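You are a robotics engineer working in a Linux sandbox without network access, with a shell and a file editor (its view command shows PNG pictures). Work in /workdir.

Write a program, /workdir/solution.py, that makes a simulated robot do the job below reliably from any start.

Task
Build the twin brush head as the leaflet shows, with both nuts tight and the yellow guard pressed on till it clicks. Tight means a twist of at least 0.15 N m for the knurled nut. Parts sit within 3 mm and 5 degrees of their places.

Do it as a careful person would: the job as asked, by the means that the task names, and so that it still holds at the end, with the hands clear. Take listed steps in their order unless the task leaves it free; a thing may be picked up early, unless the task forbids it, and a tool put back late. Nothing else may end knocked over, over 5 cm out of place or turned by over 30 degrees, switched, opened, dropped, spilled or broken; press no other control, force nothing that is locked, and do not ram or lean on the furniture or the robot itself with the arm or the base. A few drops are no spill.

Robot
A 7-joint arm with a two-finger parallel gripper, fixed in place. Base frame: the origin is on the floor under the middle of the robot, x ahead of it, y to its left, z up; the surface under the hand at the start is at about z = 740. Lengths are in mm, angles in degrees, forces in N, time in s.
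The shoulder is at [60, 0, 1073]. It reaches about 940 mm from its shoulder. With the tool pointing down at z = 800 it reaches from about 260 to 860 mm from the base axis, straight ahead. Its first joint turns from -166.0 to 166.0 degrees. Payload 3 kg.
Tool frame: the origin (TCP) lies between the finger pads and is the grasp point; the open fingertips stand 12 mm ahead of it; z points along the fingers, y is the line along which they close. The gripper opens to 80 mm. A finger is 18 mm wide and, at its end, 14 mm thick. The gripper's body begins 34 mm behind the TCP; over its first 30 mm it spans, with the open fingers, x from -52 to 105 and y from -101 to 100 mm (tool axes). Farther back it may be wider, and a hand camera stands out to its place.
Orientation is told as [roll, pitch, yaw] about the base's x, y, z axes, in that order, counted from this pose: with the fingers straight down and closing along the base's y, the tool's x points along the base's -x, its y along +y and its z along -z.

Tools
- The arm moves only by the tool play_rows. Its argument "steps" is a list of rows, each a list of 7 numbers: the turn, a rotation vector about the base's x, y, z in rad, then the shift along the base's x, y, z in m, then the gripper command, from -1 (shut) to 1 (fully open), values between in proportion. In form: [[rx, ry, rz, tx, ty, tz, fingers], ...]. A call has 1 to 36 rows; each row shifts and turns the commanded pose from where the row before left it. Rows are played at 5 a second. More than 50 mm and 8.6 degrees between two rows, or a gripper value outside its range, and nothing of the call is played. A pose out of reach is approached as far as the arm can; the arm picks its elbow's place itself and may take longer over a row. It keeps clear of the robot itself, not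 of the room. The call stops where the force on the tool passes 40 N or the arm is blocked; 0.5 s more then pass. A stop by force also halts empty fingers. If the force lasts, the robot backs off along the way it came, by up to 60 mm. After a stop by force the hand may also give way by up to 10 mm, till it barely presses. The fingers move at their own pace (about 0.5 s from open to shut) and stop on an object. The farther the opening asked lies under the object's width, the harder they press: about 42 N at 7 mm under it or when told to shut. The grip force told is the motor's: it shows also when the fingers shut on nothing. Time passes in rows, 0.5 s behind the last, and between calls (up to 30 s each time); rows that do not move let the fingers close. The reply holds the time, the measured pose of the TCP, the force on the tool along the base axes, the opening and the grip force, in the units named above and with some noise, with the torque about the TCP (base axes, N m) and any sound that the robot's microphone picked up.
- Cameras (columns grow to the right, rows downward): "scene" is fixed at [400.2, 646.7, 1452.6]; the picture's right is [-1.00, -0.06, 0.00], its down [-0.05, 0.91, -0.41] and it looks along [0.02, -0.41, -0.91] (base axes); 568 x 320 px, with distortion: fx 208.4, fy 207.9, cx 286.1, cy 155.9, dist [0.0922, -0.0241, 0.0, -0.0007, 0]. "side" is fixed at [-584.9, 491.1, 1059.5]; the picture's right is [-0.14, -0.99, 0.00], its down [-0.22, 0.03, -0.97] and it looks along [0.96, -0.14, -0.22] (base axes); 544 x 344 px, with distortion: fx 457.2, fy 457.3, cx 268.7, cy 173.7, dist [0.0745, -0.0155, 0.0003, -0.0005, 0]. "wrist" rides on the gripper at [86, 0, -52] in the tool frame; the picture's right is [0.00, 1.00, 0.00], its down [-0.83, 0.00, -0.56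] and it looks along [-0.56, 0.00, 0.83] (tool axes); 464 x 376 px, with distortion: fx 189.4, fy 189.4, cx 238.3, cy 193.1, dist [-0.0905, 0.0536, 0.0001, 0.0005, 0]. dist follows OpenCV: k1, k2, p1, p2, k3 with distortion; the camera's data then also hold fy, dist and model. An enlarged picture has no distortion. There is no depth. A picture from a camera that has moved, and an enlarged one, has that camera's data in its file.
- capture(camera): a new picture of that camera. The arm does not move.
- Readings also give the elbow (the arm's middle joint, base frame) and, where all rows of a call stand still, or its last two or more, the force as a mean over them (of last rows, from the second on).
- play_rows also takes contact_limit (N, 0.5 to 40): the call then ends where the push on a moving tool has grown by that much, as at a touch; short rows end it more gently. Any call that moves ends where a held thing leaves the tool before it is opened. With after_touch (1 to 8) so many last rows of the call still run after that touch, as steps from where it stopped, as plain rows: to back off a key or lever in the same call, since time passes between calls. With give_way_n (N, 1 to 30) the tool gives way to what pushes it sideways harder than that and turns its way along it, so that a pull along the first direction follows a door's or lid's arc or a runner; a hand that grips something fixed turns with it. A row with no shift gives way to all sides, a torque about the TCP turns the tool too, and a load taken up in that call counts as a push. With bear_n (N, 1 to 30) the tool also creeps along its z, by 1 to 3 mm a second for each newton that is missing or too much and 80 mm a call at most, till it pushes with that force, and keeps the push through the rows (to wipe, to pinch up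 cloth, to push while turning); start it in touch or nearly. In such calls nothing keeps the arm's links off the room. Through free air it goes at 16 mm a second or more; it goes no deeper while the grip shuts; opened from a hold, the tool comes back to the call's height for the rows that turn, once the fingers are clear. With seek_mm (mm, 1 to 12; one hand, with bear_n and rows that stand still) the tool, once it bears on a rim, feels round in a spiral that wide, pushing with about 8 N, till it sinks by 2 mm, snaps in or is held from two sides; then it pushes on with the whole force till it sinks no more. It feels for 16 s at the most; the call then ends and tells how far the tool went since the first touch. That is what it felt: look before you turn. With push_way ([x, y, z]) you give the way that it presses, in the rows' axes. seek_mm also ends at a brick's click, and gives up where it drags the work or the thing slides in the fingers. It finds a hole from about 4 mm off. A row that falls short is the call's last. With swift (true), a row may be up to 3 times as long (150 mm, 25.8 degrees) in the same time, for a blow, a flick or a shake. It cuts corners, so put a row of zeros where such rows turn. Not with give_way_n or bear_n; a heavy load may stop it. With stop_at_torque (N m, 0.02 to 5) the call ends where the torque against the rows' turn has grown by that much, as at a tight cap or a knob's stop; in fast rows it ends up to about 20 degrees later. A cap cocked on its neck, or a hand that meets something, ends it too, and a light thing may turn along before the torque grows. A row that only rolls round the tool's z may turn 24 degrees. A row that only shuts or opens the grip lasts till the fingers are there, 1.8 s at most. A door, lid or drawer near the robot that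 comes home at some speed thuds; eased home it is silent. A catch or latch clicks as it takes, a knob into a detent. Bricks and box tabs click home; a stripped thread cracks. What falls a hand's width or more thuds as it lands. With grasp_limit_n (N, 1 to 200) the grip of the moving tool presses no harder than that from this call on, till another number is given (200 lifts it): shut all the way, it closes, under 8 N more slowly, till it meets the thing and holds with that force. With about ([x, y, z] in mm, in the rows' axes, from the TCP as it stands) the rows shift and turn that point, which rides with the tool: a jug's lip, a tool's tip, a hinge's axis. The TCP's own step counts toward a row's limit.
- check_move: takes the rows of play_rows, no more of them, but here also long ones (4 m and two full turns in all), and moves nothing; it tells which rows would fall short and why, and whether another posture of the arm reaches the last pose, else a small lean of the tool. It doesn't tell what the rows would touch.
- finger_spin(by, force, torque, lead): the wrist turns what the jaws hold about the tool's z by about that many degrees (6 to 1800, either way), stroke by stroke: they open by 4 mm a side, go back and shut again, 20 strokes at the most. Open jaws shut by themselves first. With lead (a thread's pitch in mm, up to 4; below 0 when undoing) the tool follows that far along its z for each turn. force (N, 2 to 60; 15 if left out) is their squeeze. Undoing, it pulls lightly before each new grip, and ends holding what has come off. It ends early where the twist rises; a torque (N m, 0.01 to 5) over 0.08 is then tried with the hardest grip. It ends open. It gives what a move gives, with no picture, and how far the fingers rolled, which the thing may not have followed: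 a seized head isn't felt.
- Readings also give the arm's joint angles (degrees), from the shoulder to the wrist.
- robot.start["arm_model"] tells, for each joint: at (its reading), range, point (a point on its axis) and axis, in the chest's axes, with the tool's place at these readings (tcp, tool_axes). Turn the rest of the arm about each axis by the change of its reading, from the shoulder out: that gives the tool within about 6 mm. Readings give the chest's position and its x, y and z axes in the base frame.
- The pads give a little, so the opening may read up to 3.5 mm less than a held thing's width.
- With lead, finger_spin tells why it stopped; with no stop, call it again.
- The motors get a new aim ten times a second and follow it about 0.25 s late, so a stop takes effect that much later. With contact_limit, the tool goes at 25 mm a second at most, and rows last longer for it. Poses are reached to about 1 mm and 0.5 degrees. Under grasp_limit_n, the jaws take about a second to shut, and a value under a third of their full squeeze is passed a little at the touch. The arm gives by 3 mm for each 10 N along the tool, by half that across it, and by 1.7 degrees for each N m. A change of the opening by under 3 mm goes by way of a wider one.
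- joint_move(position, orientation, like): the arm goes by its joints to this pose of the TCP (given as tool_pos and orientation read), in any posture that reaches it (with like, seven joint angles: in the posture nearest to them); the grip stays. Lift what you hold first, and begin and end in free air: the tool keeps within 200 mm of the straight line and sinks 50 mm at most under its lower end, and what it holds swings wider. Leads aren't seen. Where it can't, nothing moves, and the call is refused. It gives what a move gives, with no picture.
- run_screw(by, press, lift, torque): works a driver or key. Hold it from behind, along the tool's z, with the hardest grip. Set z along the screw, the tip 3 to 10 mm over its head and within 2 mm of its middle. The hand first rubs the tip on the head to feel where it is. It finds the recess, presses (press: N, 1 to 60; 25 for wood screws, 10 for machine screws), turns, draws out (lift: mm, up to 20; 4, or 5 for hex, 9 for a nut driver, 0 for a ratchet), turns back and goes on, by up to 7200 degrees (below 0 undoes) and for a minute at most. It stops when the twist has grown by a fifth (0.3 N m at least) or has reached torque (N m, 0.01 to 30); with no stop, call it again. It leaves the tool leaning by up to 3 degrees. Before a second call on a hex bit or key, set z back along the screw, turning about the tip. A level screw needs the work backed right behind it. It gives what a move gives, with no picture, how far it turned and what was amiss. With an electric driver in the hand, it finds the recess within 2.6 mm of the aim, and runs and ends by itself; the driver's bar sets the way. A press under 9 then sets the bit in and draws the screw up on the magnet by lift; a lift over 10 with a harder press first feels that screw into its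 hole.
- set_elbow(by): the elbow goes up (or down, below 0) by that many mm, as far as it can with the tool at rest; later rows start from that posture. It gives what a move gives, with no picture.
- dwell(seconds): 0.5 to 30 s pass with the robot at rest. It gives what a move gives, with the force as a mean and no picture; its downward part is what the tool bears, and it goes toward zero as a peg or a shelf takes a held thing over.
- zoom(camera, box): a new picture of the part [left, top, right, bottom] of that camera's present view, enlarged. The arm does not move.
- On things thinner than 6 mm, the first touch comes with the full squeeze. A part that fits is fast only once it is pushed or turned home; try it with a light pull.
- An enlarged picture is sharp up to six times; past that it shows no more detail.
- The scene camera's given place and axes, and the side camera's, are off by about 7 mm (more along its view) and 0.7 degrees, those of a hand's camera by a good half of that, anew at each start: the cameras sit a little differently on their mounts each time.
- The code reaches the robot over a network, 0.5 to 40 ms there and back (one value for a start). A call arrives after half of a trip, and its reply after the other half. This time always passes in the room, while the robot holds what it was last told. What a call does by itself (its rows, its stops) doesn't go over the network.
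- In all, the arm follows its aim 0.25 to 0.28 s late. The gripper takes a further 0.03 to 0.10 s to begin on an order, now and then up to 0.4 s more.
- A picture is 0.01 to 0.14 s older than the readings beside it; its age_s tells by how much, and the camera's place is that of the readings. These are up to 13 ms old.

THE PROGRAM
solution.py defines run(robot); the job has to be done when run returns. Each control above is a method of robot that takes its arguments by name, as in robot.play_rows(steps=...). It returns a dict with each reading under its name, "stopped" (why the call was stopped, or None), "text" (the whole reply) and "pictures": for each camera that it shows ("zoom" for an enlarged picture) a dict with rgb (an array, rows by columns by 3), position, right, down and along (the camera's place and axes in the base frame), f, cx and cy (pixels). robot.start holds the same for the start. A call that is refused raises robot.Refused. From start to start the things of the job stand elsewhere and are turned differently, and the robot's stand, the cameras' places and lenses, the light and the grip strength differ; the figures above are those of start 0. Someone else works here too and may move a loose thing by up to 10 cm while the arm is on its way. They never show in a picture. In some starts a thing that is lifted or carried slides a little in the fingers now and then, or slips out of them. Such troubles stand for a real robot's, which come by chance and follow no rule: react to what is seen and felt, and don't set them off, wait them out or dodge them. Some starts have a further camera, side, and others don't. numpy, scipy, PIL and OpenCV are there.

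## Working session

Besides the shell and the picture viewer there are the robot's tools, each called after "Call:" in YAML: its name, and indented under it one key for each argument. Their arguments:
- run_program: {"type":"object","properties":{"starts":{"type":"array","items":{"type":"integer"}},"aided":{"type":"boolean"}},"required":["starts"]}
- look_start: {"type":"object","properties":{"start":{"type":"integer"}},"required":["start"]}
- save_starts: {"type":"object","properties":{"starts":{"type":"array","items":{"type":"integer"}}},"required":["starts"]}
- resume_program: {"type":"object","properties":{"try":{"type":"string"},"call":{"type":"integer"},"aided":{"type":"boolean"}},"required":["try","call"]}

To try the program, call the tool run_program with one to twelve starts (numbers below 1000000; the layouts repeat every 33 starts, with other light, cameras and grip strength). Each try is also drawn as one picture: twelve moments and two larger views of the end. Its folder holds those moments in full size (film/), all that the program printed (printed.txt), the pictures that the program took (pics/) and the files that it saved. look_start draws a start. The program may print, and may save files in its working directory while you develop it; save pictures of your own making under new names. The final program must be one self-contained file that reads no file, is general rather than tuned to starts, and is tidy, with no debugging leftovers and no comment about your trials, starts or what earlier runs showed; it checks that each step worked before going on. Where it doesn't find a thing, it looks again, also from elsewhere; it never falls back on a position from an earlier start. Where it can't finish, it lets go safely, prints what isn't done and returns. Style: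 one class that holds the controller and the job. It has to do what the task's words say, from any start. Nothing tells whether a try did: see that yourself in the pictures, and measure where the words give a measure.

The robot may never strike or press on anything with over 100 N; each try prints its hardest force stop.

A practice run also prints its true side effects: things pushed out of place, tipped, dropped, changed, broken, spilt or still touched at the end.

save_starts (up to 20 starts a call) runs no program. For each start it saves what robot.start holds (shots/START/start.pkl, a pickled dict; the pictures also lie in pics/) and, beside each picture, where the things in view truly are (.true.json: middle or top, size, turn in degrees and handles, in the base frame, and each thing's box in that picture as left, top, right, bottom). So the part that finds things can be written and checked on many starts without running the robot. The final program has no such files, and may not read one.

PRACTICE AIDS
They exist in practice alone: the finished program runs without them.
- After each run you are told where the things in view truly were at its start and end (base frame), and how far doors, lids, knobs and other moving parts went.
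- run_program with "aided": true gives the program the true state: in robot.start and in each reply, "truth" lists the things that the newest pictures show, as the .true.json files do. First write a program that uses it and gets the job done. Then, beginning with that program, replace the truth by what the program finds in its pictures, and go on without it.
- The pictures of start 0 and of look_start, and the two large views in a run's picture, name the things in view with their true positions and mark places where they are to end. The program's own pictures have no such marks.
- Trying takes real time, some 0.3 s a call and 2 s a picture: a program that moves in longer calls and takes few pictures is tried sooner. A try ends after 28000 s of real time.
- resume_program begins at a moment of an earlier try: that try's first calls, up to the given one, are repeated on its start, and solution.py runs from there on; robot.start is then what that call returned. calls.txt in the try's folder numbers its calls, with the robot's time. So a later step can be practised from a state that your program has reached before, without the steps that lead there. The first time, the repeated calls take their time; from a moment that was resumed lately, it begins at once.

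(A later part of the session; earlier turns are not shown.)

Call:
run_program:
  starts: [2,3,4,5,6,8,11,12]

```text
start 2: the program ran to its end; ended at 1358 s after 586 calls; force stops 0; side effects: none; picture: runs/020_start2/film.png
truly, at the start (base frame, mm): steel wire wheel middle [74.0, 516.0, 747.0], turned -40.0 degrees; spacer collar middle [641.0, 416.0, 747.0], turned 10.0 degrees; steel wire wheel middle [447.0, 594.0, 747.0], turned -72.0 degrees; spacer collar middle [208.0, 418.0, 747.0], turned -87.0 degrees; brass wire wheel middle [182.0, 495.0, 747.0], turned -163.0 degrees; spacer collar middle [580.0, 220.0, 747.0], turned 139.0 degrees; brass wire wheel middle [233.0, 737.0, 747.0], turned 11.0 degrees; spacer collar middle [533.0, 113.0, 747.0], turned 22.0 degrees; red nylon wheel middle [102.0, 743.0, 747.0], turned 124.0 degrees; spacer collar middle [345.0, 274.0, 747.0], turned -20.0 degrees; red nylon wheel middle [190.0, 635.0, 747.0], turned -160.0 degrees; spacer collar middle [299.0, 353.0, 747.0], turned 106.0 degrees; guide roller middle [575.0, 479.0, 760.0], turned -126.0 degrees; guide roller middle [359.0, 190.0, 760.0], turned -92.0 degrees; knurled nut middle [697.0, 393.0, 750.0], turned -179.0 degrees; knurled nut middle [501.0, 161.0, 750.0], turned 27.0 degrees
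truly, at the end (base frame, mm): steel wire wheel middle [364.0, 492.0, 804.0], turned -45.0 degrees; spacer collar middle [329.0, 526.0, 832.0], turned -45.0 degrees; steel wire wheel middle [329.0, 526.0, 790.0], turned -105.0 degrees; spacer collar middle [364.0, 492.0, 818.0], turned -46.0 degrees; brass wire wheel middle [329.0, 526.0, 818.0], turned -165.0 degrees; spacer collar middle [364.0, 491.0, 846.0], turned -105.0 degrees; brass wire wheel middle [364.0, 492.0, 832.0], turned 15.0 degrees; spacer collar middle [329.0, 527.0, 860.0], turned 76.0 degrees; red nylon wheel middle [364.0, 491.0, 860.0], turned 134.0 degrees; spacer collar middle [329.0, 526.0, 804.0], turned 75.0 degrees; red nylon wheel middle [329.0, 526.0, 846.0], turned -165.0 degrees; spacer collar middle [364.0, 492.0, 790.0], turned -166.0 degrees; guide roller middle [298.0, 484.0, 800.0], turned -88.0 degrees; guide roller middle [322.0, 460.0, 800.0], turned -120.0 degrees; knurled nut middle [329.0, 526.0, 878.0], turned -121.0 degrees; knurled nut middle [364.0, 492.0, 878.0], turned -171.0 degrees
done 17 real 2319 DROP:col@166 heard:thud@168 unseated@169 unseated@172 survey@207 ex:col@242 rescue:col@251 setdown:col@272 ex:col@304 DROP:nut@801 heard:thud@803 survey@845 ex:-@878 ex:nut@901 rescue:nut@901 setdown:nut@925 ex:nut@958 rescue:nut@958 setdown:nut@984 ex:nut@1012 rescue:nut@1012 setdown:nut@1034 ex:nut@1065 heard:snap@1351

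start 3: the program ran to its end; ended at 1735 s after 775 calls; force stops 0; side effects: none; picture: runs/020_start3/film.png
truly, at the start (base frame, mm): steel wire wheel middle [179.0, 551.0, 747.0], turned 159.0 degrees; spacer collar middle [363.0, 283.0, 747.0], turned -7.0 degrees; steel wire wheel middle [73.0, 477.0, 747.0], turned 102.0 degrees; spacer collar middle [317.0, 318.0, 747.0], turned 132.0 degrees; brass wire wheel middle [212.0, 404.0, 747.0], turned 125.0 degrees; spacer collar middle [744.0, 432.0, 747.0], turned 140.0 degrees; brass wire wheel middle [86.0, 631.0, 747.0], turned -58.0 degrees; spacer collar middle [373.0, 331.0, 747.0], turned 57.0 degrees; red nylon wheel middle [99.0, 349.0, 747.0], turned -118.0 degrees; spacer collar middle [424.0, 309.0, 747.0], turned 116.0 degrees; red nylon wheel middle [341.0, 658.0, 747.0], turned -163.0 degrees; spacer collar middle [478.0, 623.0, 747.0], turned -125.0 degrees; guide roller middle [427.0, 599.0, 760.0], turned -119.0 degrees; guide roller middle [553.0, 599.0, 760.0], turned 71.0 degrees; knurled nut middle [633.0, 658.0, 750.0], turned 168.0 degrees; knurled nut middle [438.0, 359.0, 750.0], turned -44.0 degrees
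truly, at the end (base frame, mm): steel wire wheel middle [360.0, 505.0, 790.0], turned -120.0 degrees; spacer collar middle [410.0, 505.0, 846.0], turned 60.0 degrees; steel wire wheel middle [409.0, 505.0, 804.0], turned 180.0 degrees; spacer collar middle [409.0, 505.0, 818.0], turned -120.0 degrees; brass wire wheel middle [361.0, 505.0, 818.0], turned 120.0 degrees; spacer collar middle [361.0, 505.0, 860.0], turned -60.0 degrees; brass wire wheel middle [410.0, 505.0, 832.0], turned 0.0 degrees; spacer collar middle [360.0, 505.0, 804.0], turned 120.0 degrees; red nylon wheel middle [410.0, 505.0, 860.0], turned -60.0 degrees; spacer collar middle [361.0, 505.0, 832.0], turned -120.0 degrees; red nylon wheel middle [361.0, 505.0, 846.0], turned -120.0 degrees; spacer collar middle [409.0, 505.0, 790.0], turned 179.0 degrees; guide roller middle [368.0, 453.0, 800.0], turned 78.0 degrees; guide roller middle [402.0, 453.0, 800.0], turned 80.0 degrees; knurled nut middle [410.0, 505.0, 878.0], turned -57.0 degrees; knurled nut middle [361.0, 505.0, 878.0], turned 48.0 degrees
done 17 real 2788 noplan@69 rescue:gua@69 setdown:gua@108 ex:gua@138 rescue:nut@138 setdown:nut@169 ex:nut@203 rescue:col@203 setdown:col@232 ex:col@261 DROP:ste@391 heard:thud@393 nograsp:ste@394 survey@427 ex:ste@468 slid:bra@534 setdown:bra@542 ex:bra@574 DROP:nut@1018 nograsp:nut@1021 survey@1056 ex:-@1097 ex:-@1119 ex:-@1147 survey@1190 ex:-@1226 ex:-@1250 ex:-@1272 survey@1318 ex:nut@1350 rescue:nut@1350 setdown:nut@1377 ex:nut@1405 rescue:nut@1405 setdown:nut@1432 ex:nut@1461 heard:snap@1730

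start 4: the program ran to its end; ended at 2819 s after 1218 calls; force stops 0; side effects: none; picture: runs/020_start4/film.png
truly, at the start (base frame, mm): steel wire wheel middle [327.0, 591.0, 747.0], turned -19.0 degrees; spacer collar middle [490.0, 78.0, 747.0], turned -127.0 degrees; steel wire wheel middle [354.0, 472.0, 747.0], turned 179.0 degrees; spacer collar middle [535.0, 145.0, 747.0], turned 138.0 degrees; brass wire wheel middle [443.0, 584.0, 747.0], turned -74.0 degrees; spacer collar middle [405.0, -1.0, 747.0], turned -134.0 degrees; brass wire wheel middle [634.0, 627.0, 747.0], turned -151.0 degrees; spacer collar middle [311.0, -21.0, 747.0], turned 115.0 degrees; red nylon wheel middle [630.0, 528.0, 747.0], turned 174.0 degrees; spacer collar middle [401.0, 365.0, 747.0], turned -49.0 degrees; red nylon wheel middle [623.0, 437.0, 747.0], turned 86.0 degrees; spacer collar middle [601.0, -2.0, 747.0], turned 129.0 degrees; guide roller middle [305.0, 202.0, 760.0], turned 53.0 degrees; guide roller middle [376.0, 76.0, 760.0], turned 58.0 degrees; knurled nut middle [424.0, 201.0, 750.0], turned -96.0 degrees; knurled nut middle [741.0, -78.0, 750.0], turned 106.0 degrees
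truly, at the end (base frame, mm): steel wire wheel middle [505.0, 290.0, 804.0], turned -28.0 degrees; spacer collar middle [505.0, 290.0, 818.0], turned -89.0 degrees; steel wire wheel middle [505.0, 340.0, 790.0], turned 30.0 degrees; spacer collar middle [505.0, 340.0, 804.0], turned -150.0 degrees; brass wire wheel middle [505.0, 290.0, 832.0], turned -90.0 degrees; spacer collar middle [505.0, 290.0, 846.0], turned -89.0 degrees; brass wire wheel middle [505.0, 339.0, 818.0], turned -32.0 degrees; spacer collar middle [505.0, 339.0, 860.0], turned 150.0 degrees; red nylon wheel middle [505.0, 290.0, 860.0], turned -149.0 degrees; spacer collar middle [505.0, 291.0, 790.0], turned 29.0 degrees; red nylon wheel middle [505.0, 339.0, 846.0], turned 90.0 degrees; spacer collar middle [505.0, 339.0, 832.0], turned -150.0 degrees; guide roller middle [453.0, 332.0, 800.0], turned -26.0 degrees; guide roller middle [453.0, 298.0, 800.0], turned 0.0 degrees; knurled nut middle [505.0, 340.0, 878.0], turned -139.0 degrees; knurled nut middle [505.0, 291.0, 878.0], turned 165.0 degrees
done 17 real 3976 ex:-@109 ex:bra@124 rescue:bra@124 setdown:bra@145 ex:bra@176 rescue:col@176 setdown:col@200 ex:col@227 DROP:ste@252 unseated@256 unseated@259 survey@298 ex:ste@333 ex:-@358 ex:col@387 rescue:ste@395 STOP: the held thing left the tool;@415 survey@454 ex:ste@498 rescue:ste@507 setdown:ste@528 ex:ste@557 nograsp:ste@578 survey@617 ex:ste@658 STOP: the held thing left the tool;@732 nograsp:col@733 survey@771 ex:col@804 ex:-@824 survey@1092 ex:-@1132 ex:col@1156 nograsp:nut@1227 survey@1264 ex:nut@1298 DROP:nut@1322 heard:thud@1324 survey@1366 ex:-@1399 ex:nut@1421 rescue:nut@1421 setdown:nut@1464 ex:nut@1498 slid:nut@1522 setdown:gua@1960 ex:gua@1987 rescue:gua@1987 setdown:gua@2021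 ex:gua@2048

start 5: the program ran to its end; ended at 1410 s after 553 calls; force stops 0; side effects: none; picture: runs/020_start5/film.png
truly, at the start (base frame, mm): steel wire wheel middle [653.0, 319.0, 747.0], turned -77.0 degrees; spacer collar middle [752.0, 193.0, 747.0], turned 134.0 degrees; steel wire wheel middle [456.0, 332.0, 747.0], turned 127.0 degrees; spacer collar middle [441.0, 220.0, 747.0], turned 158.0 degrees; brass wire wheel middle [469.0, 430.0, 747.0], turned -59.0 degrees; spacer collar middle [429.0, -134.0, 747.0], turned -110.0 degrees; brass wire wheel middle [637.0, 456.0, 747.0], turned -121.0 degrees; spacer collar middle [587.0, -121.0, 747.0], turned -111.0 degrees; red nylon wheel middle [565.0, 278.0, 747.0], turned -177.0 degrees; spacer collar middle [492.0, -216.0, 747.0], turned 86.0 degrees; red nylon wheel middle [437.0, 130.0, 747.0], turned 63.0 degrees; spacer collar middle [504.0, 45.0, 747.0], turned -5.0 degrees; guide roller middle [453.0, -35.0, 760.0], turned -145.0 degrees; guide roller middle [527.0, -46.0, 760.0], turned -122.0 degrees; knurled nut middle [662.0, -162.0, 750.0], turned 168.0 degrees; knurled nut middle [743.0, -115.0, 750.0], turned 151.0 degrees
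truly, at the end (base frame, mm): steel wire wheel middle [605.0, 140.0, 790.0], turned -30.0 degrees; spacer collar middle [605.0, 140.0, 860.0], turned 90.0 degrees; steel wire wheel middle [605.0, 91.0, 804.0], turned 150.0 degrees; spacer collar middle [605.0, 90.0, 790.0], turned 150.0 degrees; brass wire wheel middle [605.0, 90.0, 832.0], turned -30.0 degrees; spacer collar middle [605.0, 139.0, 832.0], turned -29.0 degrees; brass wire wheel middle [605.0, 139.0, 818.0], turned -90.0 degrees; spacer collar middle [605.0, 90.0, 818.0], turned 151.0 degrees; red nylon wheel middle [605.0, 139.0, 846.0], turned -29.0 degrees; spacer collar middle [605.0, 91.0, 846.0], turned 150.0 degrees; red nylon wheel middle [605.0, 90.0, 860.0], turned 90.0 degrees; spacer collar middle [605.0, 139.0, 804.0], turned 30.0 degrees; guide roller middle [453.0, -35.0, 760.0], turned -145.0 degrees; guide roller middle [527.0, -46.0, 760.0], turned -122.0 degrees; knurled nut middle [662.0, -162.0, 750.0], turned 168.0 degrees; knurled nut middle [605.0, 139.0, 878.0], turned -160.0 degrees
Stopped: a nut is stuck on its stud. Not done: the left nut, the right nut, the left roller, the right roller, the guard.
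done 12 real 2374 DROP:col@128 heard:thud@129 unseated@132 unseated@135 survey@170 ex:col@204 rescue:col@204 setdown:col@243 ex:col@270 nograsp:col@291 survey@333 ex:col@373 rescue:col@373 setdown:col@396 ex:col@430 heard:thud@559 unseated@560 unseated@563 survey@602 ex:col@638 survey@1370 ex:nut@1402

start 6: the program ran to its end; ended at 1662 s after 578 calls; force stops 0; side effects: none; picture: runs/020_start6/film.png
truly, at the start (base frame, mm): steel wire wheel middle [370.0, -171.0, 747.0], turned -45.0 degrees; spacer collar middle [460.0, -497.0, 747.0], turned -92.0 degrees; steel wire wheel middle [772.0, -234.0, 747.0], turned -53.0 degrees; spacer collar middle [341.0, -551.0, 747.0], turned 125.0 degrees; brass wire wheel middle [596.0, -239.0, 747.0], turned -52.0 degrees; spacer collar middle [206.0, -286.0, 747.0], turned -171.0 degrees; brass wire wheel middle [487.0, -23.0, 747.0], turned -121.0 degrees; spacer collar middle [168.0, -449.0, 747.0], turned -157.0 degrees; red nylon wheel middle [664.0, -130.0, 747.0], turned -31.0 degrees; spacer collar middle [524.0, -396.0, 747.0], turned 44.0 degrees; red nylon wheel middle [297.0, -400.0, 747.0], turned -80.0 degrees; spacer collar middle [117.0, -484.0, 747.0], turned -178.0 degrees; guide roller middle [251.0, -494.0, 760.0], turned -24.0 degrees; guide roller middle [218.0, -521.0, 760.0], turned 130.0 degrees; knurled nut middle [322.0, -296.0, 750.0], turned 125.0 degrees; knurled nut middle [217.0, -349.0, 750.0], turned 52.0 degrees
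truly, at the end (base frame, mm): steel wire wheel middle [455.0, -329.0, 790.0], turned -15.0 degrees; spacer collar middle [455.0, -329.0, 804.0], turned -135.0 degrees; steel wire wheel middle [420.0, -363.0, 804.0], turned -16.0 degrees; spacer collar middle [420.0, -364.0, 818.0], turned -135.0 degrees; brass wire wheel middle [455.0, -329.0, 818.0], turned -15.0 degrees; spacer collar middle [455.0, -329.0, 832.0], turned -75.0 degrees; brass wire wheel middle [420.0, -363.0, 832.0], turned -135.0 degrees; spacer collar middle [421.0, -364.0, 846.0], turned -76.0 degrees; red nylon wheel middle [420.0, -364.0, 860.0], turned -15.0 degrees; spacer collar middle [420.0, -363.0, 790.0], turned -76.0 degrees; red nylon wheel middle [455.0, -329.0, 846.0], turned -16.0 degrees; spacer collar middle [455.0, -329.0, 860.0], turned -76.0 degrees; guide roller middle [251.0, -494.0, 760.0], turned -24.0 degrees; guide roller middle [218.0, -521.0, 760.0], turned 130.0 degrees; knurled nut middle [455.0, -329.0, 878.0], turned -138.0 degrees; knurled nut middle [420.0, -363.0, 878.0], turned 118.0 degrees
Stopped: a nut is stuck on its stud. Not done: the right nut, the left roller, the right roller, the guard.
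done 13 real 2719 rescue:gua@71 setdown:gua@104 ex:gua@128 rescue:gua@128 setdown:gua@158 ex:gua@181 rescue:gua@181 setdown:gua@215 ex:gua@238 nograsp:col@299 survey@336 ex:col@373 DROP:ste@456 unseated@460 unseated@463 survey@510 ex:ste@550 rescue:ste@550 setdown:ste@568 ex:ste@599 slid:col@702 survey@1596 ex:-@1632 ex:nut@1655

start 8: the program ran to its end; ended at 1421 s after 631 calls; force stops 0; side effects: none; picture: runs/020_start8/film.png
truly, at the start (base frame, mm): steel wire wheel middle [272.0, 821.0, 747.0], turned 91.0 degrees; spacer collar middle [184.0, 498.0, 747.0], turned 89.0 degrees; steel wire wheel middle [350.0, 346.0, 747.0], turned -61.0 degrees; spacer collar middle [588.0, 347.0, 747.0], turned 14.0 degrees; brass wire wheel middle [94.0, 700.0, 747.0], turned -138.0 degrees; spacer collar middle [626.0, 453.0, 747.0], turned -81.0 degrees; brass wire wheel middle [180.0, 621.0, 747.0], turned -132.0 degrees; spacer collar middle [538.0, 206.0, 747.0], turned -124.0 degrees; red nylon wheel middle [129.0, 814.0, 747.0], turned 136.0 degrees; spacer collar middle [500.0, 453.0, 747.0], turned -141.0 degrees; red nylon wheel middle [378.0, 716.0, 747.0], turned -100.0 degrees; spacer collar middle [318.0, 441.0, 747.0], turned 40.0 degrees; guide roller middle [467.0, 390.0, 760.0], turned 141.0 degrees; guide roller middle [551.0, 441.0, 760.0], turned -92.0 degrees; knurled nut middle [412.0, 214.0, 750.0], turned 39.0 degrees; knurled nut middle [507.0, 308.0, 750.0], turned -154.0 degrees
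truly, at the end (base frame, mm): steel wire wheel middle [364.0, 562.0, 804.0], turned -165.0 degrees; spacer collar middle [329.0, 597.0, 804.0], turned 135.0 degrees; steel wire wheel middle [329.0, 597.0, 790.0], turned 15.0 degrees; spacer collar middle [364.0, 562.0, 846.0], turned 75.0 degrees; brass wire wheel middle [364.0, 563.0, 832.0], turned -105.0 degrees; spacer collar middle [329.0, 597.0, 832.0], turned -105.0 degrees; brass wire wheel middle [330.0, 597.0, 818.0], turned -105.0 degrees; spacer collar middle [329.0, 597.0, 860.0], turned -45.0 degrees; red nylon wheel middle [364.0, 562.0, 860.0], turned -165.0 degrees; spacer collar middle [364.0, 562.0, 818.0], turned -46.0 degrees; red nylon wheel middle [329.0, 597.0, 846.0], turned 15.0 degrees; spacer collar middle [364.0, 562.0, 790.0], turned 75.0 degrees; guide roller middle [298.0, 555.0, 800.0], turned 98.0 degrees; guide roller middle [322.0, 531.0, 800.0], turned -134.0 degrees; knurled nut middle [364.0, 562.0, 878.0], turned 100.0 degrees; knurled nut middle [329.0, 597.0, 878.0], turned -99.0 degrees
done 17 real 2307 rescue:ste@63 setdown:ste@102 ex:ste@130 rescue:red@130 setdown:red@154 ex:red@189 DROP:red@427 unseated@430 unseated@433 survey@469 ex:red@503 rescue:red@503 setdown:red@526 ex:red@554 DROP:rol@1066 nograsp:rol@1068 survey@1105 ex:rol@1144 setdown:gua@1186 ex:gua@1212 rescue:gua@1212 setdown:gua@1244 ex:gua@1267 rescue:gua@1267 setdown:gua@1292 ex:gua@1319 rescue:gua@1319 setdown:gua@1344 ex:gua@1370 heard:snap@1414

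start 11: the program ran to its end; ended at 1238 s after 535 calls; force stops 0; side effects: none; picture: runs/020_start11/film.png
truly, at the start (base frame, mm): steel wire wheel middle [766.0, 404.0, 747.0], turned -20.0 degrees; spacer collar middle [664.0, 340.0, 747.0], turned -108.0 degrees; steel wire wheel middle [509.0, 296.0, 747.0], turned -105.0 degrees; spacer collar middle [443.0, -170.0, 747.0], turned 12.0 degrees; brass wire wheel middle [615.0, 423.0, 747.0], turned -164.0 degrees; spacer collar middle [616.0, -129.0, 747.0], turned -156.0 degrees; brass wire wheel middle [787.0, 253.0, 747.0], turned 58.0 degrees; spacer collar middle [634.0, -187.0, 747.0], turned -65.0 degrees; red nylon wheel middle [616.0, 506.0, 747.0], turned -96.0 degrees; spacer collar middle [609.0, 283.0, 747.0], turned -29.0 degrees; red nylon wheel middle [488.0, 398.0, 747.0], turned -138.0 degrees; spacer collar middle [657.0, 29.0, 747.0], turned 116.0 degrees; guide roller middle [819.0, 125.0, 760.0], turned -5.0 degrees; guide roller middle [459.0, -58.0, 760.0], turned 37.0 degrees; knurled nut middle [553.0, -127.0, 750.0], turned -11.0 degrees; knurled nut middle [538.0, 65.0, 750.0], turned 156.0 degrees
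truly, at the end (base frame, mm): steel wire wheel middle [655.0, 141.0, 804.0], turned 30.0 degrees; spacer collar middle [655.0, 141.0, 818.0], turned -149.0 degrees; steel wire wheel middle [655.0, 189.0, 790.0], turned -90.0 degrees; spacer collar middle [655.0, 189.0, 860.0], turned 90.0 degrees; brass wire wheel middle [655.0, 140.0, 832.0], turned -150.0 degrees; spacer collar middle [655.0, 189.0, 832.0], turned -150.0 degrees; brass wire wheel middle [655.0, 190.0, 818.0], turned 90.0 degrees; spacer collar middle [655.0, 140.0, 846.0], turned -30.0 degrees; red nylon wheel middle [655.0, 140.0, 860.0], turned -90.0 degrees; spacer collar middle [655.0, 141.0, 790.0], turned 151.0 degrees; red nylon wheel middle [655.0, 189.0, 846.0], turned -150.0 degrees; spacer collar middle [655.0, 190.0, 804.0], turned 149.0 degrees; guide roller middle [603.0, 182.0, 800.0], turned -45.0 degrees; guide roller middle [603.0, 148.0, 800.0], turned -39.0 degrees; knurled nut middle [655.0, 140.0, 878.0], turned 55.0 degrees; knurled nut middle [655.0, 189.0, 878.0], turned -167.0 degrees
done 17 real 2045 rescue:ste@68 setdown:ste@108 ex:ste@141 DROP:red@472 nograsp:red@474 survey@508 ex:red@547 DROP:rol@1024 heard:thud@1026 unseated@1029 unseated@1032 survey@1072 ex:rol@1112 rescue:rol@1112 setdown:rol@1143 ex:rol@1171 heard:snap@1230

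start 12: the program ran to its end; ended at 1657 s after 687 calls; force stops 3, the hardest at 59 N; side effects: none; picture: runs/020_start12/film.png
truly, at the start (base frame, mm): steel wire wheel middle [451.0, 357.0, 747.0], turned -157.0 degrees; spacer collar middle [648.0, -146.0, 747.0], turned 116.0 degrees; steel wire wheel middle [662.0, 356.0, 747.0], turned -177.0 degrees; spacer collar middle [660.0, 127.0, 747.0], turned -180.0 degrees; brass wire wheel middle [390.0, 472.0, 747.0], turned 13.0 degrees; spacer collar middle [440.0, -89.0, 747.0], turned 58.0 degrees; brass wire wheel middle [548.0, 474.0, 747.0], turned -103.0 degrees; spacer collar middle [561.0, 34.0, 747.0], turned -21.0 degrees; red nylon wheel middle [348.0, 363.0, 747.0], turned 52.0 degrees; spacer collar middle [412.0, 28.0, 747.0], turned -90.0 degrees; red nylon wheel middle [568.0, 350.0, 747.0], turned 65.0 degrees; spacer collar middle [628.0, 13.0, 747.0], turned -69.0 degrees; guide roller middle [383.0, 78.0, 760.0], turned 67.0 degrees; guide roller middle [417.0, -34.0, 760.0], turned 101.0 degrees; knurled nut middle [578.0, -146.0, 750.0], turned 70.0 degrees; knurled nut middle [570.0, -86.0, 750.0], turned 114.0 degrees
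truly, at the end (base frame, mm): steel wire wheel middle [555.0, 190.0, 804.0], turned 90.0 degrees; spacer collar middle [555.0, 240.0, 860.0], turned -150.0 degrees; steel wire wheel middle [555.0, 240.0, 790.0], turned -90.0 degrees; spacer collar middle [555.0, 190.0, 790.0], turned 150.0 degrees; brass wire wheel middle [555.0, 190.0, 832.0], turned 30.0 degrees; spacer collar middle [555.0, 190.0, 846.0], turned 90.0 degrees; brass wire wheel middle [555.0, 239.0, 818.0], turned -90.0 degrees; spacer collar middle [555.0, 239.0, 804.0], turned 90.0 degrees; red nylon wheel middle [555.0, 190.0, 860.0], turned 150.0 degrees; spacer collar middle [555.0, 239.0, 832.0], turned -90.0 degrees; red nylon wheel middle [555.0, 239.0, 846.0], turned -150.0 degrees; spacer collar middle [555.0, 191.0, 818.0], turned -29.0 degrees; guide roller middle [489.0, -23.0, 751.0], turned 58.0 degrees; guide roller middle [417.0, -34.0, 760.0], turned 101.0 degrees; knurled nut middle [555.0, 190.0, 878.0], turned -155.0 degrees; knurled nut middle [555.0, 239.0, 878.0], turned 153.0 degrees
Stopped: the part in the hand could not be set down. Not done: the left roller, the right roller, the guard.
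done 14 real 2691 STOP: the held thing left the tool;@103 nograsp:ste@104 survey@140 ex:ste@173 DROP:col@246 heard:thud@248 nograsp:col@249 survey@290 ex:col@327 ex:rol@355 ex:rol@384 STOP: the held thing left the tool;@464 heard:thud@464 unseated@466 unseated@470 survey@507 ex:bra@543 STOP: the held thing left the tool;@652 nograsp:bra@653 survey@692 ex:bra@727 DROP:rol@1346 heard:thud@1349 unseated@1351 unseated@1354 survey@1396 ex:gua@1429 rescue:gua@1429 setdown:gua@1457 ex:gua@1485 rescue:gua@1485 setdown:gua@1513 ex:gua@1539 rescue:gua@1539 STOP: the held thing left the tool;@1567 ex:rol@1588 rescue:rol@1588 setdown:rol@1612 STOP: the force on the tool passed @1621 STOP: the force on the tool passed @16
```

```bash
cd /workdir; for s in 5 6; do echo "=== $s"; sed -n '/== the left nut/,$p' runs/020_start$s/dev.txt | cut -c1-330; done; grep -h -A1 "  tighten" runs/020_start*/dev.txt | grep -v tighten | cut -c1-260
```

```text
=== 5
== the left nut
grasp nut [741.9, -114.8, 0.0] r 691 turn 50 along 0.0 t 841.1
  fit#147 nut bench q0.83/1.00 d [0.6, -0.6, -0.0] rot [-0.0, 0.0, 0.0] gap 39.9
  fit#148 nut hand q0.75/1.00 d [0.5, 0.0, -0.1] rot [0.1, -0.7, -0.0] gap 23.3
   stop t 859.5 kit [-24.2, 0.3, 154.3] o [-0.1, 0.6, 90.0] F [0.8, 0.7, 0.5] gap 23.3 27.8 STOP r 6: F changed by as much as was asked; th
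  tighten t 859.5 kit [-24.2, 0.3, 154.3] o [-0.1, 0.6, 90.0] F [0.8, 0.7, 0.5] gap 23.3 27.8 STOP r 6: F changed by as much as was asked; th
   False 900.0 [60.7, 25.8, -47.1, 123.2, 29.4, 42.9, 118.7] None
  release t 1316.2 kit [-23.7, -0.5, 149.0] o [-0.9, 0.3, -124.7] F [0.4, -0.1, 0.2] gap 36.3 0.2 
   foot 129.86 elbow J3 -47.1
  squared -99.2 -95.9
  squared -95.9 -96.5
  squared -96.5 -97.3
  squared -102.3 31.6
  squared 44.3 8.6
## survey
survey#149 gu1.00 nu0.99 ro0.98 ro0.92 missing ['nut'] spots ['[0.0, 0.0]', '[462.6, 171.1]'] 2
examine#164 [0.0, 0.0] r 557 ['nut0.87'] cpu 6.4 -> ('nut', '[-24.5, -0.2, 137.5]', 'up', [-0.01, 0.01, 1.0])
## ex:nut
real 2374 {'play_rows': (369, 897), 'zoom': (168, 255), 'joint_move': (9, 16), 'finger_spin': (7, 986)}
=== 6
== the left nut
grasp nut [321.0, -296.2, 0.0] r 395 turn -5 along 0.0 t 856.9
  fit#132 nut bench q0.75/1.00 d [1.1, 0.6, 0.0] rot [-0.0, -0.0, -0.0] gap 40.1
  fit#133 nut hand q0.75/1.00 d [-0.4, 0.0, -0.1] rot [0.2, -0.7, -0.0] gap 22.7
   stop t 874.8 kit [-26.5, -0.3, 156.5] o [-0.4, 0.8, 44.9] F [1.0, 1.1, 1.2] gap 22.7 38.7 STOP r 5: F changed by as much as was asked; th
  tighten t 874.8 kit [-26.5, -0.3, 156.5] o [-0.4, 0.8, 44.9] F [1.0, 1.1, 1.2] gap 22.7 38.7 STOP r 5: F changed by as much as was asked; th
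   True 296.0 [-8.0, 13.0, -30.8, 135.0, 11.1, 33.6, 36.5] the twist at the wrist rose to the torque asked for
  release t 1037.2 kit [-25.2, -0.8, 147.4] o [0.1, -0.8, -83.9] F [-0.3, -0.4, 0.5] gap 37.0 0.0 STOP the twist at the wrist rose to the torque asked for
   foot 126.00 elbow J3 -30.8
  fit#134 nut seat q0.54/1.00 d [-1.0, -0.1, 0.1] rot [0.0, 0.1, 0.0] gap 32.1
== the right nut
grasp nut [217.0, -350.2, 0.0] r 384 turn 45 along 0.0 t 1048.3
  fit#136 nut bench q0.83/0.96 d [-0.5, 0.2, 0.0] rot [0.0, -0.0, 0.0] gap 39.9
  fit#137 nut hand q0.60/1.00 d [0.0, 0.2, 0.2] rot [-0.5, -0.1, -0.0] gap 23.2
   stop t 1067.8 kit [22.8, -0.3, 155.9] o [0.7, -0.2, 45.1] F [0.1, -2.4, 0.1] gap 23.2 38.2 STOP r 6: F changed by as much as was asked; th
  tighten t 1067.8 kit [22.8, -0.3, 155.9] o [0.7, -0.2, 45.1] F [0.1, -2.4, 0.1] gap 23.2 38.2 STOP r 6: F changed by as much as was asked; th
   False 900.0 [14.9, 20.3, -58.9, 134.7, 30.9, 37.4, 118.9] None
  release t 1541.9 kit [25.5, -2.1, 150.8] o [0.0, 1.5, 173.7] F [0.0, 0.5, -0.2] gap 36.4 0.0 
   foot 130.34 elbow J3 -58.9
  squared -95.7 -96.6
  squared -100.8 80.9
  squared 79.0 79.2
  squared 74.5 2.0
## survey
survey#138 gu1.00 ro0.98 ro0.95 missing ['nut'] spots ['[-58.7, -218.3]', '[0.0, 0.0]', '[7.4, -118.8]', '[348.9, 188.7]', '[123.3, -124.7]'] 5
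examine#153 [-58.7, -218.3] r 305 ['nut0.37'] cpu 3.3 -> None
## ex:-
examine#157 [0.0, 0.0] r 513 ['nut0.85'] cpu 6.6 -> ('nut', '[24.7, -1.3, 137.8]', 'up', [0.02, 0.06, 1.0])
## ex:nut
real 2719 {'play_rows': (397, 960), 'zoom': (161, 252), 'joint_move': (10, 21), 'finger_spin': (10, 1264)}
   True 426.0 [20.0, 26.3, -2.5, 110.2, 1.5, 44.1, 16.8] the twist at the wrist rose to the torque asked for
--
   True 282.0 [29.3, 25.3, -16.9, 113.2, 11.6, 43.6, 49.9] the twist at the wrist rose to the torque asked for
--
   True 242.0 [41.0, 16.9, -15.2, 126.8, 7.9, 37.6, 13.9] the twist at the wrist rose to the torque asked for
--
   True 236.0 [34.7, 13.5, -13.4, 131.9, 5.5, 34.4, 5.0] the twist at the wrist rose to the torque asked for
--
   True 236.0 [71.2, 21.9, -8.7, 118.0, 6.1, 40.9, 13.0] the twist at the wrist rose to the torque asked for
--
   True 236.0 [64.1, 20.0, -5.8, 121.3, 3.1, 38.6, 14.0] the twist at the wrist rose to the torque asked for
--
   True 271.0 [63.8, 21.2, -4.7, 119.0, 2.9, 40.1, 48.0] the twist at the wrist rose to the torque asked for
--
   True 94.0 [68.6, 25.6, -14.2, 113.0, 10.8, 42.4, 51.8] the twist at the wrist rose to the torque asked for
--
   True 415.0 [54.8, 18.0, -17.8, 123.9, 10.1, 40.8, 30.8] it turns too hard, or the strokes slip, at about 0.28 N m
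--
   True 194.0 [46.2, 13.7, -12.8, 130.5, 4.6, 37.1, -23.0] it turns too hard, or the strokes slip, at about 0.27 N m
--
   False 900.0 [60.7, 25.8, -47.1, 123.2, 29.4, 42.9, 118.7] None
--
   True 296.0 [-8.0, 13.0, -30.8, 135.0, 11.1, 33.6, 36.5] the twist at the wrist rose to the torque asked for
--
   False 900.0 [14.9, 20.3, -58.9, 134.7, 30.9, 37.4, 118.9] None
--
   True 194.0 [59.2, 31.5, 7.2, 101.9, -4.9, 47.9, -20.0] the twist at the wrist rose to the torque asked for
--
   True 140.0 [67.4, 28.7, -6.3, 107.0, 5.3, 44.6, 83.6] the twist at the wrist rose to the torque asked for
```

```bash
cd /workdir && echo "=== 12"; sed -n '/== the left roller/,$p' runs/020_start12/dev.txt | cut -c1-300; echo "=== 4";  sed -n '/== the guard/,$p' runs/020_start4/dev.txt | cut -c1-260
```

```text
=== 12
== the left roller
grasp roller [381.5, 76.8, 0.0] r 331 turn 45 along 0.0 t 1336.2
  fit#175 roller bench q0.98/1.00 d [1.2, -0.4, 0.0] rot [0.0, -0.0, 0.0] gap 37.8
## DROP:rol
('carry', 0.29094058590780264)
## heard:thud
  release t 1348.6 kit [-19.1, -49.4, 198.9] o [0.0, -0.2, -0.1] F [0.1, 0.5, 0.2] gap 36.3 0.2 
   foot 159.91 elbow J3 -5.6
  fit#176 roller seat q0.29/0.33 d [0.3, -1.7, -0.0] rot [-0.0, -0.0, 0.0] gap 30.0
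## unseated
  fit#177 roller seat q0.10/0.31 d [2.5, 0.0, 0.0] rot [0.0, -0.0, -0.0] gap 30.0
## unseated
  squared -42.3 -1.1
## survey
survey#178 ro0.97 missing ['guard', 'roller'] spots ['[-21.1, -121.0]', '[82.7, -137.1]', '[0.0, 0.0]'] 3
examine#193 [-21.1, -121.0] r 442 ['gua0.92', 'rol0.00'] cpu 11.9 -> ('guard', '[-19.9, -127.9, 43.7]', 'up', [-0.03, 0.0, 1.0])
## ex:gua
  plan_rescue guard ('[-21.2, -127.8, 87.3]', 'dir', [0.0, 0.01, -1.0], 'line', [-0.36, -0.93, -0.01], 3.0)
## rescue:gua
## setdown:gua
  plan_set_down ('[-219.9, -119.5]', 'r', 574, 'z', '92.27', 'turn', 60, 'pitch', -2) gap 3.0
  release t 1467.2 kit [-220.2, -119.1, 91.3] o [0.0, -1.8, 109.2] F [-0.1, -0.3, -1.3] gap 3.0 34.2 
   foot -0.96 elbow J3 18.5
  rescued t 1469.8 kit [-221.2, -119.8, 178.0] o [0.0, -1.8, 109.2] F [0.5, -0.3, -0.5] gap 7.9 0.1 
examine#197 [-219.9, -119.5] r 574 ['gua0.91', 'rol0.00'] cpu 12.8 -> ('guard', '[-219.6, -120.3, 43.0]', 'up', [-0.03, -0.0, 1.0])
## ex:gua
  plan_rescue guard ('[-220.8, -120.4, 86.7]', 'dir', [0.0, -0.01, -1.0], 'line', [0.33, -0.94, 0.01], 3.0)
## rescue:gua
## setdown:gua
  plan_set_down ('[-219.9, -119.5]', 'r', 574, 'z', '91.78', 'turn', 60, 'pitch', -2) gap 2.7
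  release t 1521.0 kit [-218.5, -116.9, 90.2] o [0.3, -1.8, 109.4] F [-1.1, 0.3, -2.0] gap 2.7 34.3 
   foot -1.66 elbow J3 11.3
  rescued t 1523.7 kit [-218.3, -118.2, 174.7] o [0.3, -1.8, 109.4] F [0.0, 0.7, 0.2] gap 7.7 0.1 
examine#201 [-219.9, -119.5] r 574 ['gua0.92', 'rol0.00'] cpu 11.6 -> ('guard', '[-220.2, -119.0, 43.2]', 'up', [-0.03, -0.0, 1.0])
## ex:gua
  plan_rescue guard ('[-222.0, -119.4, 86.8]', 'dir', [0.29, 0.1, -0.95], 'line', [0.33, -0.94, 0.01], 3.0)
## rescue:gua
   stop t 1567.1 kit [-252.3, -129.2, 180.1] o [0.3, 17.7, 109.0] F [-0.7, -0.4, 0.2] gap 0.0 23.1 STOP r 6: the held thing left the tool; the commanded pose is now
## STOP: the held thing left the tool;
  RESCUE FAILED t 1567.1 kit [-252.3, -129.2, 180.1] o [0.3, 17.7, 109.0] F [-0.7, -0.4, 0.2] gap 0.0 23.1 STOP r 6: the held thing left the tool; the commanded pose is now
  squared -48.6 -16.2
examine#205 [82.7, -137.1] r 381 ['gua0.00', 'rol1.16'] cpu 2.8 -> ('roller', '[86.7, -141.3, 11.9]', 'up', [-0.74, -0.67, 0.02])
## ex:rol
  plan_rescue roller ('[74.6, -152.1, 14.2]', 'dir', [0.08, 0.06, -0.99], 'line', [-0.67, 0.74, -0.01], 22.0)
## rescue:rol
## setdown:rol
  plan_set_down ('[-155.8, -167.4]', 'r', 495, 'z', '38.00', 'turn', 0, 'pitch', 65) gap 20.3
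   stop t 1621.2 kit [-154.9, -165.8, 112.9] o [-2.7, 60.0, 45.7] F [-0.9, -0.1, 5.5] gap 20.3 34.1 STOP r 14: F passed its limit at 59 N (the read
## STOP: the force on the tool passed 
  plan_set_down ('[-219.8, -167.5]', 'r', 544, 'z', '38.00', 'turn', -30, 'pitch', 65) gap 20.3
   stop t 1629.7 kit [-219.6, -167.2, 93.9] o [0.0, 62.5, 22.9] F [-0.2, 0.4, -0.1] gap 20.3 34.1 STOP r 14: F passed its limit at 48 N (the read
## STOP: the force on the tool passed 
  plan_set_down ('[-219.9, -103.5]', 'r', 585, 'z', '38.00', 'turn', -60, 'pitch', 65) gap 20.3
   stop t 1638.7 kit [-221.3, -101.8, 109.2] o [5.8, 65.2, -6.7] F [0.0, 0.3, 4.7] gap 20.3 34.2 STOP r 14: F passed its limit at 45 N (the read
## STOP: the force on the tool passed 
## setdown:rol
  plan_set_down ('[244.0, -54.6]', 'r', 440, 'z', '38.00', 'turn', -30, 'pitch', 65) gap 20.3
   stop t 1653.0 kit [243.9, -58.3, 43.7] o [-0.4, 65.0, -34.3] F [-0.3, -0.2, 0.9] gap 20.3 34.5 STOP r 6: F changed by as much as was asked; th
  release t 1653.0 kit [243.9, -58.3, 43.7] o [-0.4, 65.0, -34.3] F [-0.3, -0.2, 0.9] gap 20.3 34.5 STOP r 6: F changed by as much as was asked; th
   foot 7.08 elbow J3 -22.3
real 2691 {'play_rows': (464, 1184), 'zoom': (209, 331), 'joint_move': (7, 11), 'finger_spin': (7, 901)}
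=== 4
== the guard
grasp guard [598.1, 124.5, 86.0] r 552 turn 73 along -8.0 t 1949.0
  fit#279 guard bench q0.98/1.00 d [-1.4, 0.1, -0.1] rot [-0.0, 0.2, 1.4] gap 19.5
## setdown:gua
  plan_set_down ('[244.1, -7.4]', 'r', 444, 'z', '95.21', 'turn', -90, 'pitch', 0) gap 3.1
   stop t 1971.8 kit [236.4, -7.8, 95.3] o [0.2, -0.2, -81.0] F [-0.5, -0.9, -1.8] gap 3.1 21.8 STOP r 8: F changed by as much as was asked; th
  release t 1971.8 kit [236.4, -7.8, 95.3] o [0.2, -0.2, -81.0] F [-0.5, -0.9, -1.8] gap 3.1 21.8 STOP r 8: F changed by as much as was asked; th
   foot 0.09 elbow J3 -8.7
examine#280 [244.1, -7.4] r 444 ['gua0.94'] cpu 15.9 -> ('guard', '[245.5, -6.0, 43.0]', 'up', [-0.01, -0.01, 1.0])
## ex:gua
  plan_rescue guard ('[245.1, -6.6, 86.7]', 'dir', [-0.0, 0.01, -1.0], 'line', [-0.16, 0.99, 0.01], 3.0)
## rescue:gua
## setdown:gua
  plan_set_down ('[244.1, -7.4]', 'r', 444, 'z', '91.62', 'turn', -90, 'pitch', 1) gap 2.9
  release t 2029.3 kit [244.4, -7.9, 90.3] o [0.0, 0.5, -81.2] F [0.3, 0.2, -2.2] gap 2.9 21.8 
   foot -1.13 elbow J3 -23.6
  rescued t 2032.0 kit [242.7, -9.8, 176.9] o [0.0, 0.5, -81.2] F [-0.9, 0.1, -0.6] gap 7.6 0.0 
  squared -40.8 -11.1
examine#284 [244.1, -7.4] r 444 ['gua0.93'] cpu 11.1 -> ('guard', '[241.4, -9.4, 43.5]', 'up', [-0.0, -0.02, 1.0])
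## ex:gua
  plan_rescue guard ('[241.2, -10.2, 87.2]', 'dir', [-0.0, 0.02, -1.0], 'line', [0.13, -0.99, -0.02], 3.0)
## rescue:gua
## setdown:gua
  plan_set_down ('[244.1, -7.4]', 'r', 444, 'z', '91.47', 'turn', 60, 'pitch', -1) gap 2.8
  release t 2081.9 kit [242.7, -7.0, 91.0] o [0.0, -0.2, 69.1] F [-0.7, 0.0, -1.8] gap 2.8 22.5 
   foot -0.39 elbow J3 -13.5
  rescued t 2084.6 kit [241.9, -8.1, 173.3] o [0.0, -0.2, 69.1] F [-0.7, -0.1, 0.1] gap 7.6 0.1 
examine#288 [244.1, -7.4] r 444 ['gua0.90'] cpu 12.7 -> ('guard', '[243.6, -7.6, 43.3]', 'up', [0.02, 0.01, 1.0])
## ex:gua
  plan_rescue guard ('[244.3, -7.2, 87.0]', 'dir', [-0.0, -0.01, -1.0], 'line', [-0.36, -0.93, 0.01], 3.0)
## rescue:gua
## setdown:gua
  plan_set_down ('[244.1, -7.4]', 'r', 444, 'z', '90.36', 'turn', 60, 'pitch', 1) gap 3.0
  release t 2135.5 kit [243.9, -5.8, 89.0] o [0.2, 0.9, 69.1] F [-0.2, 0.2, -2.9] gap 3.0 21.6 
   foot -1.38 elbow J3 -20.9
  rescued t 2137.9 kit [245.6, -5.2, 176.1] o [0.2, 0.9, 69.1] F [-0.6, 0.5, -0.5] gap 7.8 0.1 
  squared -42.4 -2.8
examine#292 [244.1, -7.4] r 444 ['gua0.90'] cpu 14.1 -> ('guard', '[244.2, -8.8, 44.1]', 'up', [-0.03, 0.02, 1.0])
## ex:gua
  plan_rescue guard ('[243.5, -8.2, 87.7]', 'dir', [-0.2, 0.07, -0.98], 'line', [0.35, 0.94, -0.01], 3.0)
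## rescue:gua
## setdown:gua
  plan_set_down ('[260.1, -7.5]', 'r', 441, 'z', '91.46', 'turn', -90, 'pitch', 14) gap 2.8
## heard:thud
  release t 2194.0 kit [260.6, -7.9, 262.7] o [-0.3, 0.2, -82.7] F [0.7, -1.1, -0.5] gap 0.3 17.5 
   foot 173.52 elbow J3 4.2
  RESCUE FAILED t 2195.1 kit [260.6, -7.9, 262.7] o [-0.3, 0.2, -82.8] F [-0.7, 0.2, 0.1] gap 7.7 0.0 
## survey
survey#296  missing ['guard'] spots ['[295.3, 103.0]', '[295.3, 66.5]', '[0.0, 0.0]', '[217.4, 357.1]'] 4
examine#311 [295.3, 103.0] r 549 ['gua0.94'] cpu 13.9 -> ('guard', '[300.9, 100.2, 12.2]', 'up', [0.2, 0.96, -0.19])
## ex:gua
  plan_rescue guard ('[369.2, 131.8, 25.8]', 'dir', [-0.11, -0.49, -0.87], 'line', [0.98, -0.21, -0.01], 3.0)
## rescue:gua
## setdown:gua
  plan_set_down ('[-219.8, 41.5]', 'r', 722, 'z', '92.17', 'turn', 90, 'pitch', 65) gap 2.9
   stop t 2312.4 kit [-186.8, -11.7, 92.3] o [-0.2, 65.0, 137.4] F [0.0, -0.6, 0.4] gap 2.9 22.1 STOP r 7: F changed by as much as was asked; th
  release t 2312.4 kit [-186.8, -11.7, 92.3] o [-0.2, 65.0, 137.4] F [0.0, -0.6, 0.4] gap 2.9 22.1 STOP r 7: F changed by as much as was asked; th
   foot 1.08 elbow J3 7.1
  rescued t 2315.1 kit [-186.8, -11.0, 175.6] o [-0.2, 65.0, 137.4] F [-0.6, 0.4, -0.3] gap 8.0 0.0 
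  squared 40.8 4.5
examine#315 [-219.8, 41.5] r 722 ['gua0.92'] cpu 10.6 -> ('guard', '[-220.9, 39.6, 42.9]', 'up', [0.02, -0.01, 1.0])
## ex:gua
  plan_rescue guard ('[-220.3, 39.3, 86.6]', 'dir', [-0.0, -0.0, -1.0], 'line', [0.66, 0.75, -0.0], 3.0)
## rescue:gua
## setdown:gua
  plan_set_down ('[-219.8, 41.5]', 'r', 722, 'z', '90.13', 'turn', -90, 'pitch', -1) gap 2.7
  release t 2374.3 kit [-220.7, 42.2, 90.1] o [-0.1, -1.0, -42.2] F [-0.6, 0.3, -1.6] gap 2.7 21.8 
   foot -0.02 elbow J3 -34.0
  rescued t 2377.0 kit [-219.3, 43.2, 176.3] o [-0.1, -1.0, -42.2] F [-0.1, 0.3, -0.4] gap 7.8 0.1 
examine#319 [-219.8, 41.5] r 722 ['gua0.94'] cpu 11.6 -> ('guard', '[-216.3, 44.7, 43.2]', 'up', [-0.01, -0.01, 1.0])
## ex:gua
  plan_rescue guard ('[-216.7, 44.3, 86.9]', 'dir', [0.0, -0.0, -1.0], 'line', [-0.77, 0.64, -0.0], 3.0)
## rescue:gua
## setdown:gua
  plan_set_down ('[-219.8, 41.5]', 'r', 722, 'z', '92.19', 'turn', -90, 'pitch', 1) gap 3.3
  release t 2427.7 kit [-219.3, 42.2, 91.1] o [0.2, 1.1, -42.3] F [-0.3, -0.9, -3.1] gap 3.3 21.7 
   foot -0.99 elbow J3 -34.7
  rescued t 2430.3 kit [-219.8, 42.7, 176.5] o [0.2, 1.1, -42.3] F [-0.6, 0.3, 0.2] gap 7.6 0.1 
examine#323 [-219.8, 41.5] r 722 ['gua0.93'] cpu 10.1 -> ('guard', '[-218.7, 42.6, 42.4]', 'up', [-0.01, 0.0, 1.0])
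## ex:gua
  plan_rescue guard ('[-219.2, 42.7, 86.1]', 'dir', [0.01, -0.01, -1.0], 'line', [0.76, -0.66, 0.01], 3.0)
## rescue:gua
## setdown:gua
  plan_set_down ('[-219.8, 41.5]', 'r', 722, 'z', '91.88', 'turn', 60, 'pitch', 0) gap 3.1
## heard:thud
   stop t 2471.3 kit [-220.0, 42.4, 137.8] o [0.1, -0.4, 107.9] F [0.0, 0.8, -0.2] gap 0.0 17.4 STOP r 1: the held thing left the tool; the commanded pose is now
## STOP: the held thing left the tool;
  release t 2471.3 kit [-220.0, 42.4, 137.8] o [0.1, -0.4, 107.9] F [0.0, 0.8, -0.2] gap 0.0 17.4 STOP r 1: the held thing left the tool; the commanded pose is now
   foot 45.93 elbow J3 -15.3
  RESCUE FAILED t 2473.8 kit [-219.0, 43.0, 173.8] o [0.2, -0.4, 107.9] F [-0.5, -0.2, -0.5] gap 8.1 0.0 
  squared -75.6 -14.2
examine#327 [295.3, 66.5] r 512 ['gua0.00'] cpu 0.7 -> None
## ex:-
examine#331 [0.0, 0.0] r 545 ['gua0.00'] cpu 0.6 -> None
## ex:-
examine#335 [217.4, 357.1] r 809 ['gua0.00'] cpu 0.6 -> None
## ex:-
  squared -56.6 -9.5
## survey
survey#338  missing ['guard'] spots ['[-258.1, 143.3]', '[0.0, 0.0]', '[-249.6, 107.6]'] 3
examine#353 [-258.1, 143.3] r 821 ['gua1.00'] cpu 8.2 -> ('guard', '[-253.2, 142.8, 12.9]', 'up', [-0.24, 0.95, -0.2])
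## ex:gua
  plan_rescue guard ('[-195.8, 163.7, 33.3]', 'dir', [-0.02, -0.0, -1.0], 'line', [-0.97, -0.24, 0.02], 3.0)
## rescue:gua
## setdown:gua
  plan_set_down ('[-268.0, -54.4]', 'r', 701, 'z', '55.43', 'turn', -30, 'pitch', -30) gap 2.9
   stop t 2639.8 kit [-212.6, -32.3, 55.6] o [0.1, -30.1, 25.7] F [-0.2, -0.2, -0.5] gap 2.9 21.5 STOP r 8: F changed by as much as was asked; th
  release t 2639.8 kit [-212.6, -32.3, 55.6] o [0.1, -30.1, 25.7] F [-0.2, -0.2, -0.5] gap 2.9 21.5 STOP r 8: F changed by as much as was asked; th
   foot 3.32 elbow J3 -11.7
  rescued t 2642.7 kit [-212.0, -33.5, 174.0] o [0.1, -30.1, 25.7] F [0.5, 0.2, -0.6] gap 7.9 0.1 
  squared 51.5 5.3
examine#356 [-268.0, -54.4] r 701 ['gua0.97'] cpu 10.3 -> ('guard', '[-273.7, -45.4, 12.8]', 'up', [-0.42, 0.88, -0.2])
## ex:gua
  plan_rescue guard ('[-233.4, 8.8, 30.9]', 'dir', [0.11, -0.18, -0.98], 'line', [0.9, 0.43, 0.02], 3.0)
## rescue:gua
## setdown:gua
  plan_set_down ('[-219.9, -38.5]', 'r', 671, 'z', '85.96', 'turn', 90, 'pitch', 65) gap 2.9
  release t 2698.1 kit [-178.2, -81.7, 86.1] o [-0.3, 65.0, 142.5] F [-0.5, 0.0, -2.1] gap 2.9 21.9 
   foot 3.36 elbow J3 -17.9
  rescued t 2700.9 kit [-177.1, -81.8, 174.6] o [-0.3, 65.0, 142.5] F [-0.5, 0.3, -0.3] gap 7.5 0.2 
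examine#360 [-219.9, -38.5] r 671 ['gua0.94'] cpu 10.1 -> ('guard', '[-229.4, -53.8, 42.6]', 'up', [-0.01, 0.01, 1.0])
## ex:gua
  plan_rescue guard ('[-229.7, -53.3, 86.3]', 'dir', [-0.0, -0.0, -1.0], 'line', [0.58, 0.81, -0.01], 3.0)
## rescue:gua
## setdown:gua
  plan_set_down ('[-236.0, -54.4]', 'r', 675, 'z', '89.86', 'turn', -90, 'pitch', 1) gap 2.7
  release t 2755.8 kit [-235.3, -55.0, 89.4] o [0.3, 1.1, -35.2] F [0.5, 0.7, -2.0] gap 2.7 21.7 
   foot -0.44 elbow J3 -20.0
  rescued t 2758.7 kit [-234.9, -56.2, 174.1] o [0.3, 1.1, -35.3] F [-1.0, 0.0, 1.0] gap 7.9 0.1 
examine#364 [-236.0, -54.4] r 675 ['gua0.93'] cpu 12.9 -> ('guard', '[-236.5, -56.9, 44.2]', 'up', [-0.01, -0.02, 1.0])
## ex:gua
grasp guard [452.8, 559.2, 323.0] r 683 turn 88 along -8.0 t 2789.6
  fit#369 guard bench q0.85/1.00 d [0.2, -0.2, -0.2] rot [-0.0, -0.3, 0.8] gap 19.0
  fit#370 guard hand q0.48/0.73 d [0.6, -0.3, 1.2] rot [-0.1, -0.9, -0.1] gap 2.8
## heard:snap
  release t 2813.2 kit [-8.0, 37.5, 134.1] o [-0.3, -0.9, 90.0] F [-1.8, -1.1, 12.5] gap 2.8 22.2 
   foot 40.98 elbow J3 -10.0
  fit#371 guard seat q0.48/0.88 d [0.1, 0.6, -0.0] rot [0.0, 0.0, 0.0] gap 7.6
real 3976 {'play_rows': (823, 2238), 'zoom': (372, 537), 'joint_move': (17, 26), 'finger_spin': (6, 625)}
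```

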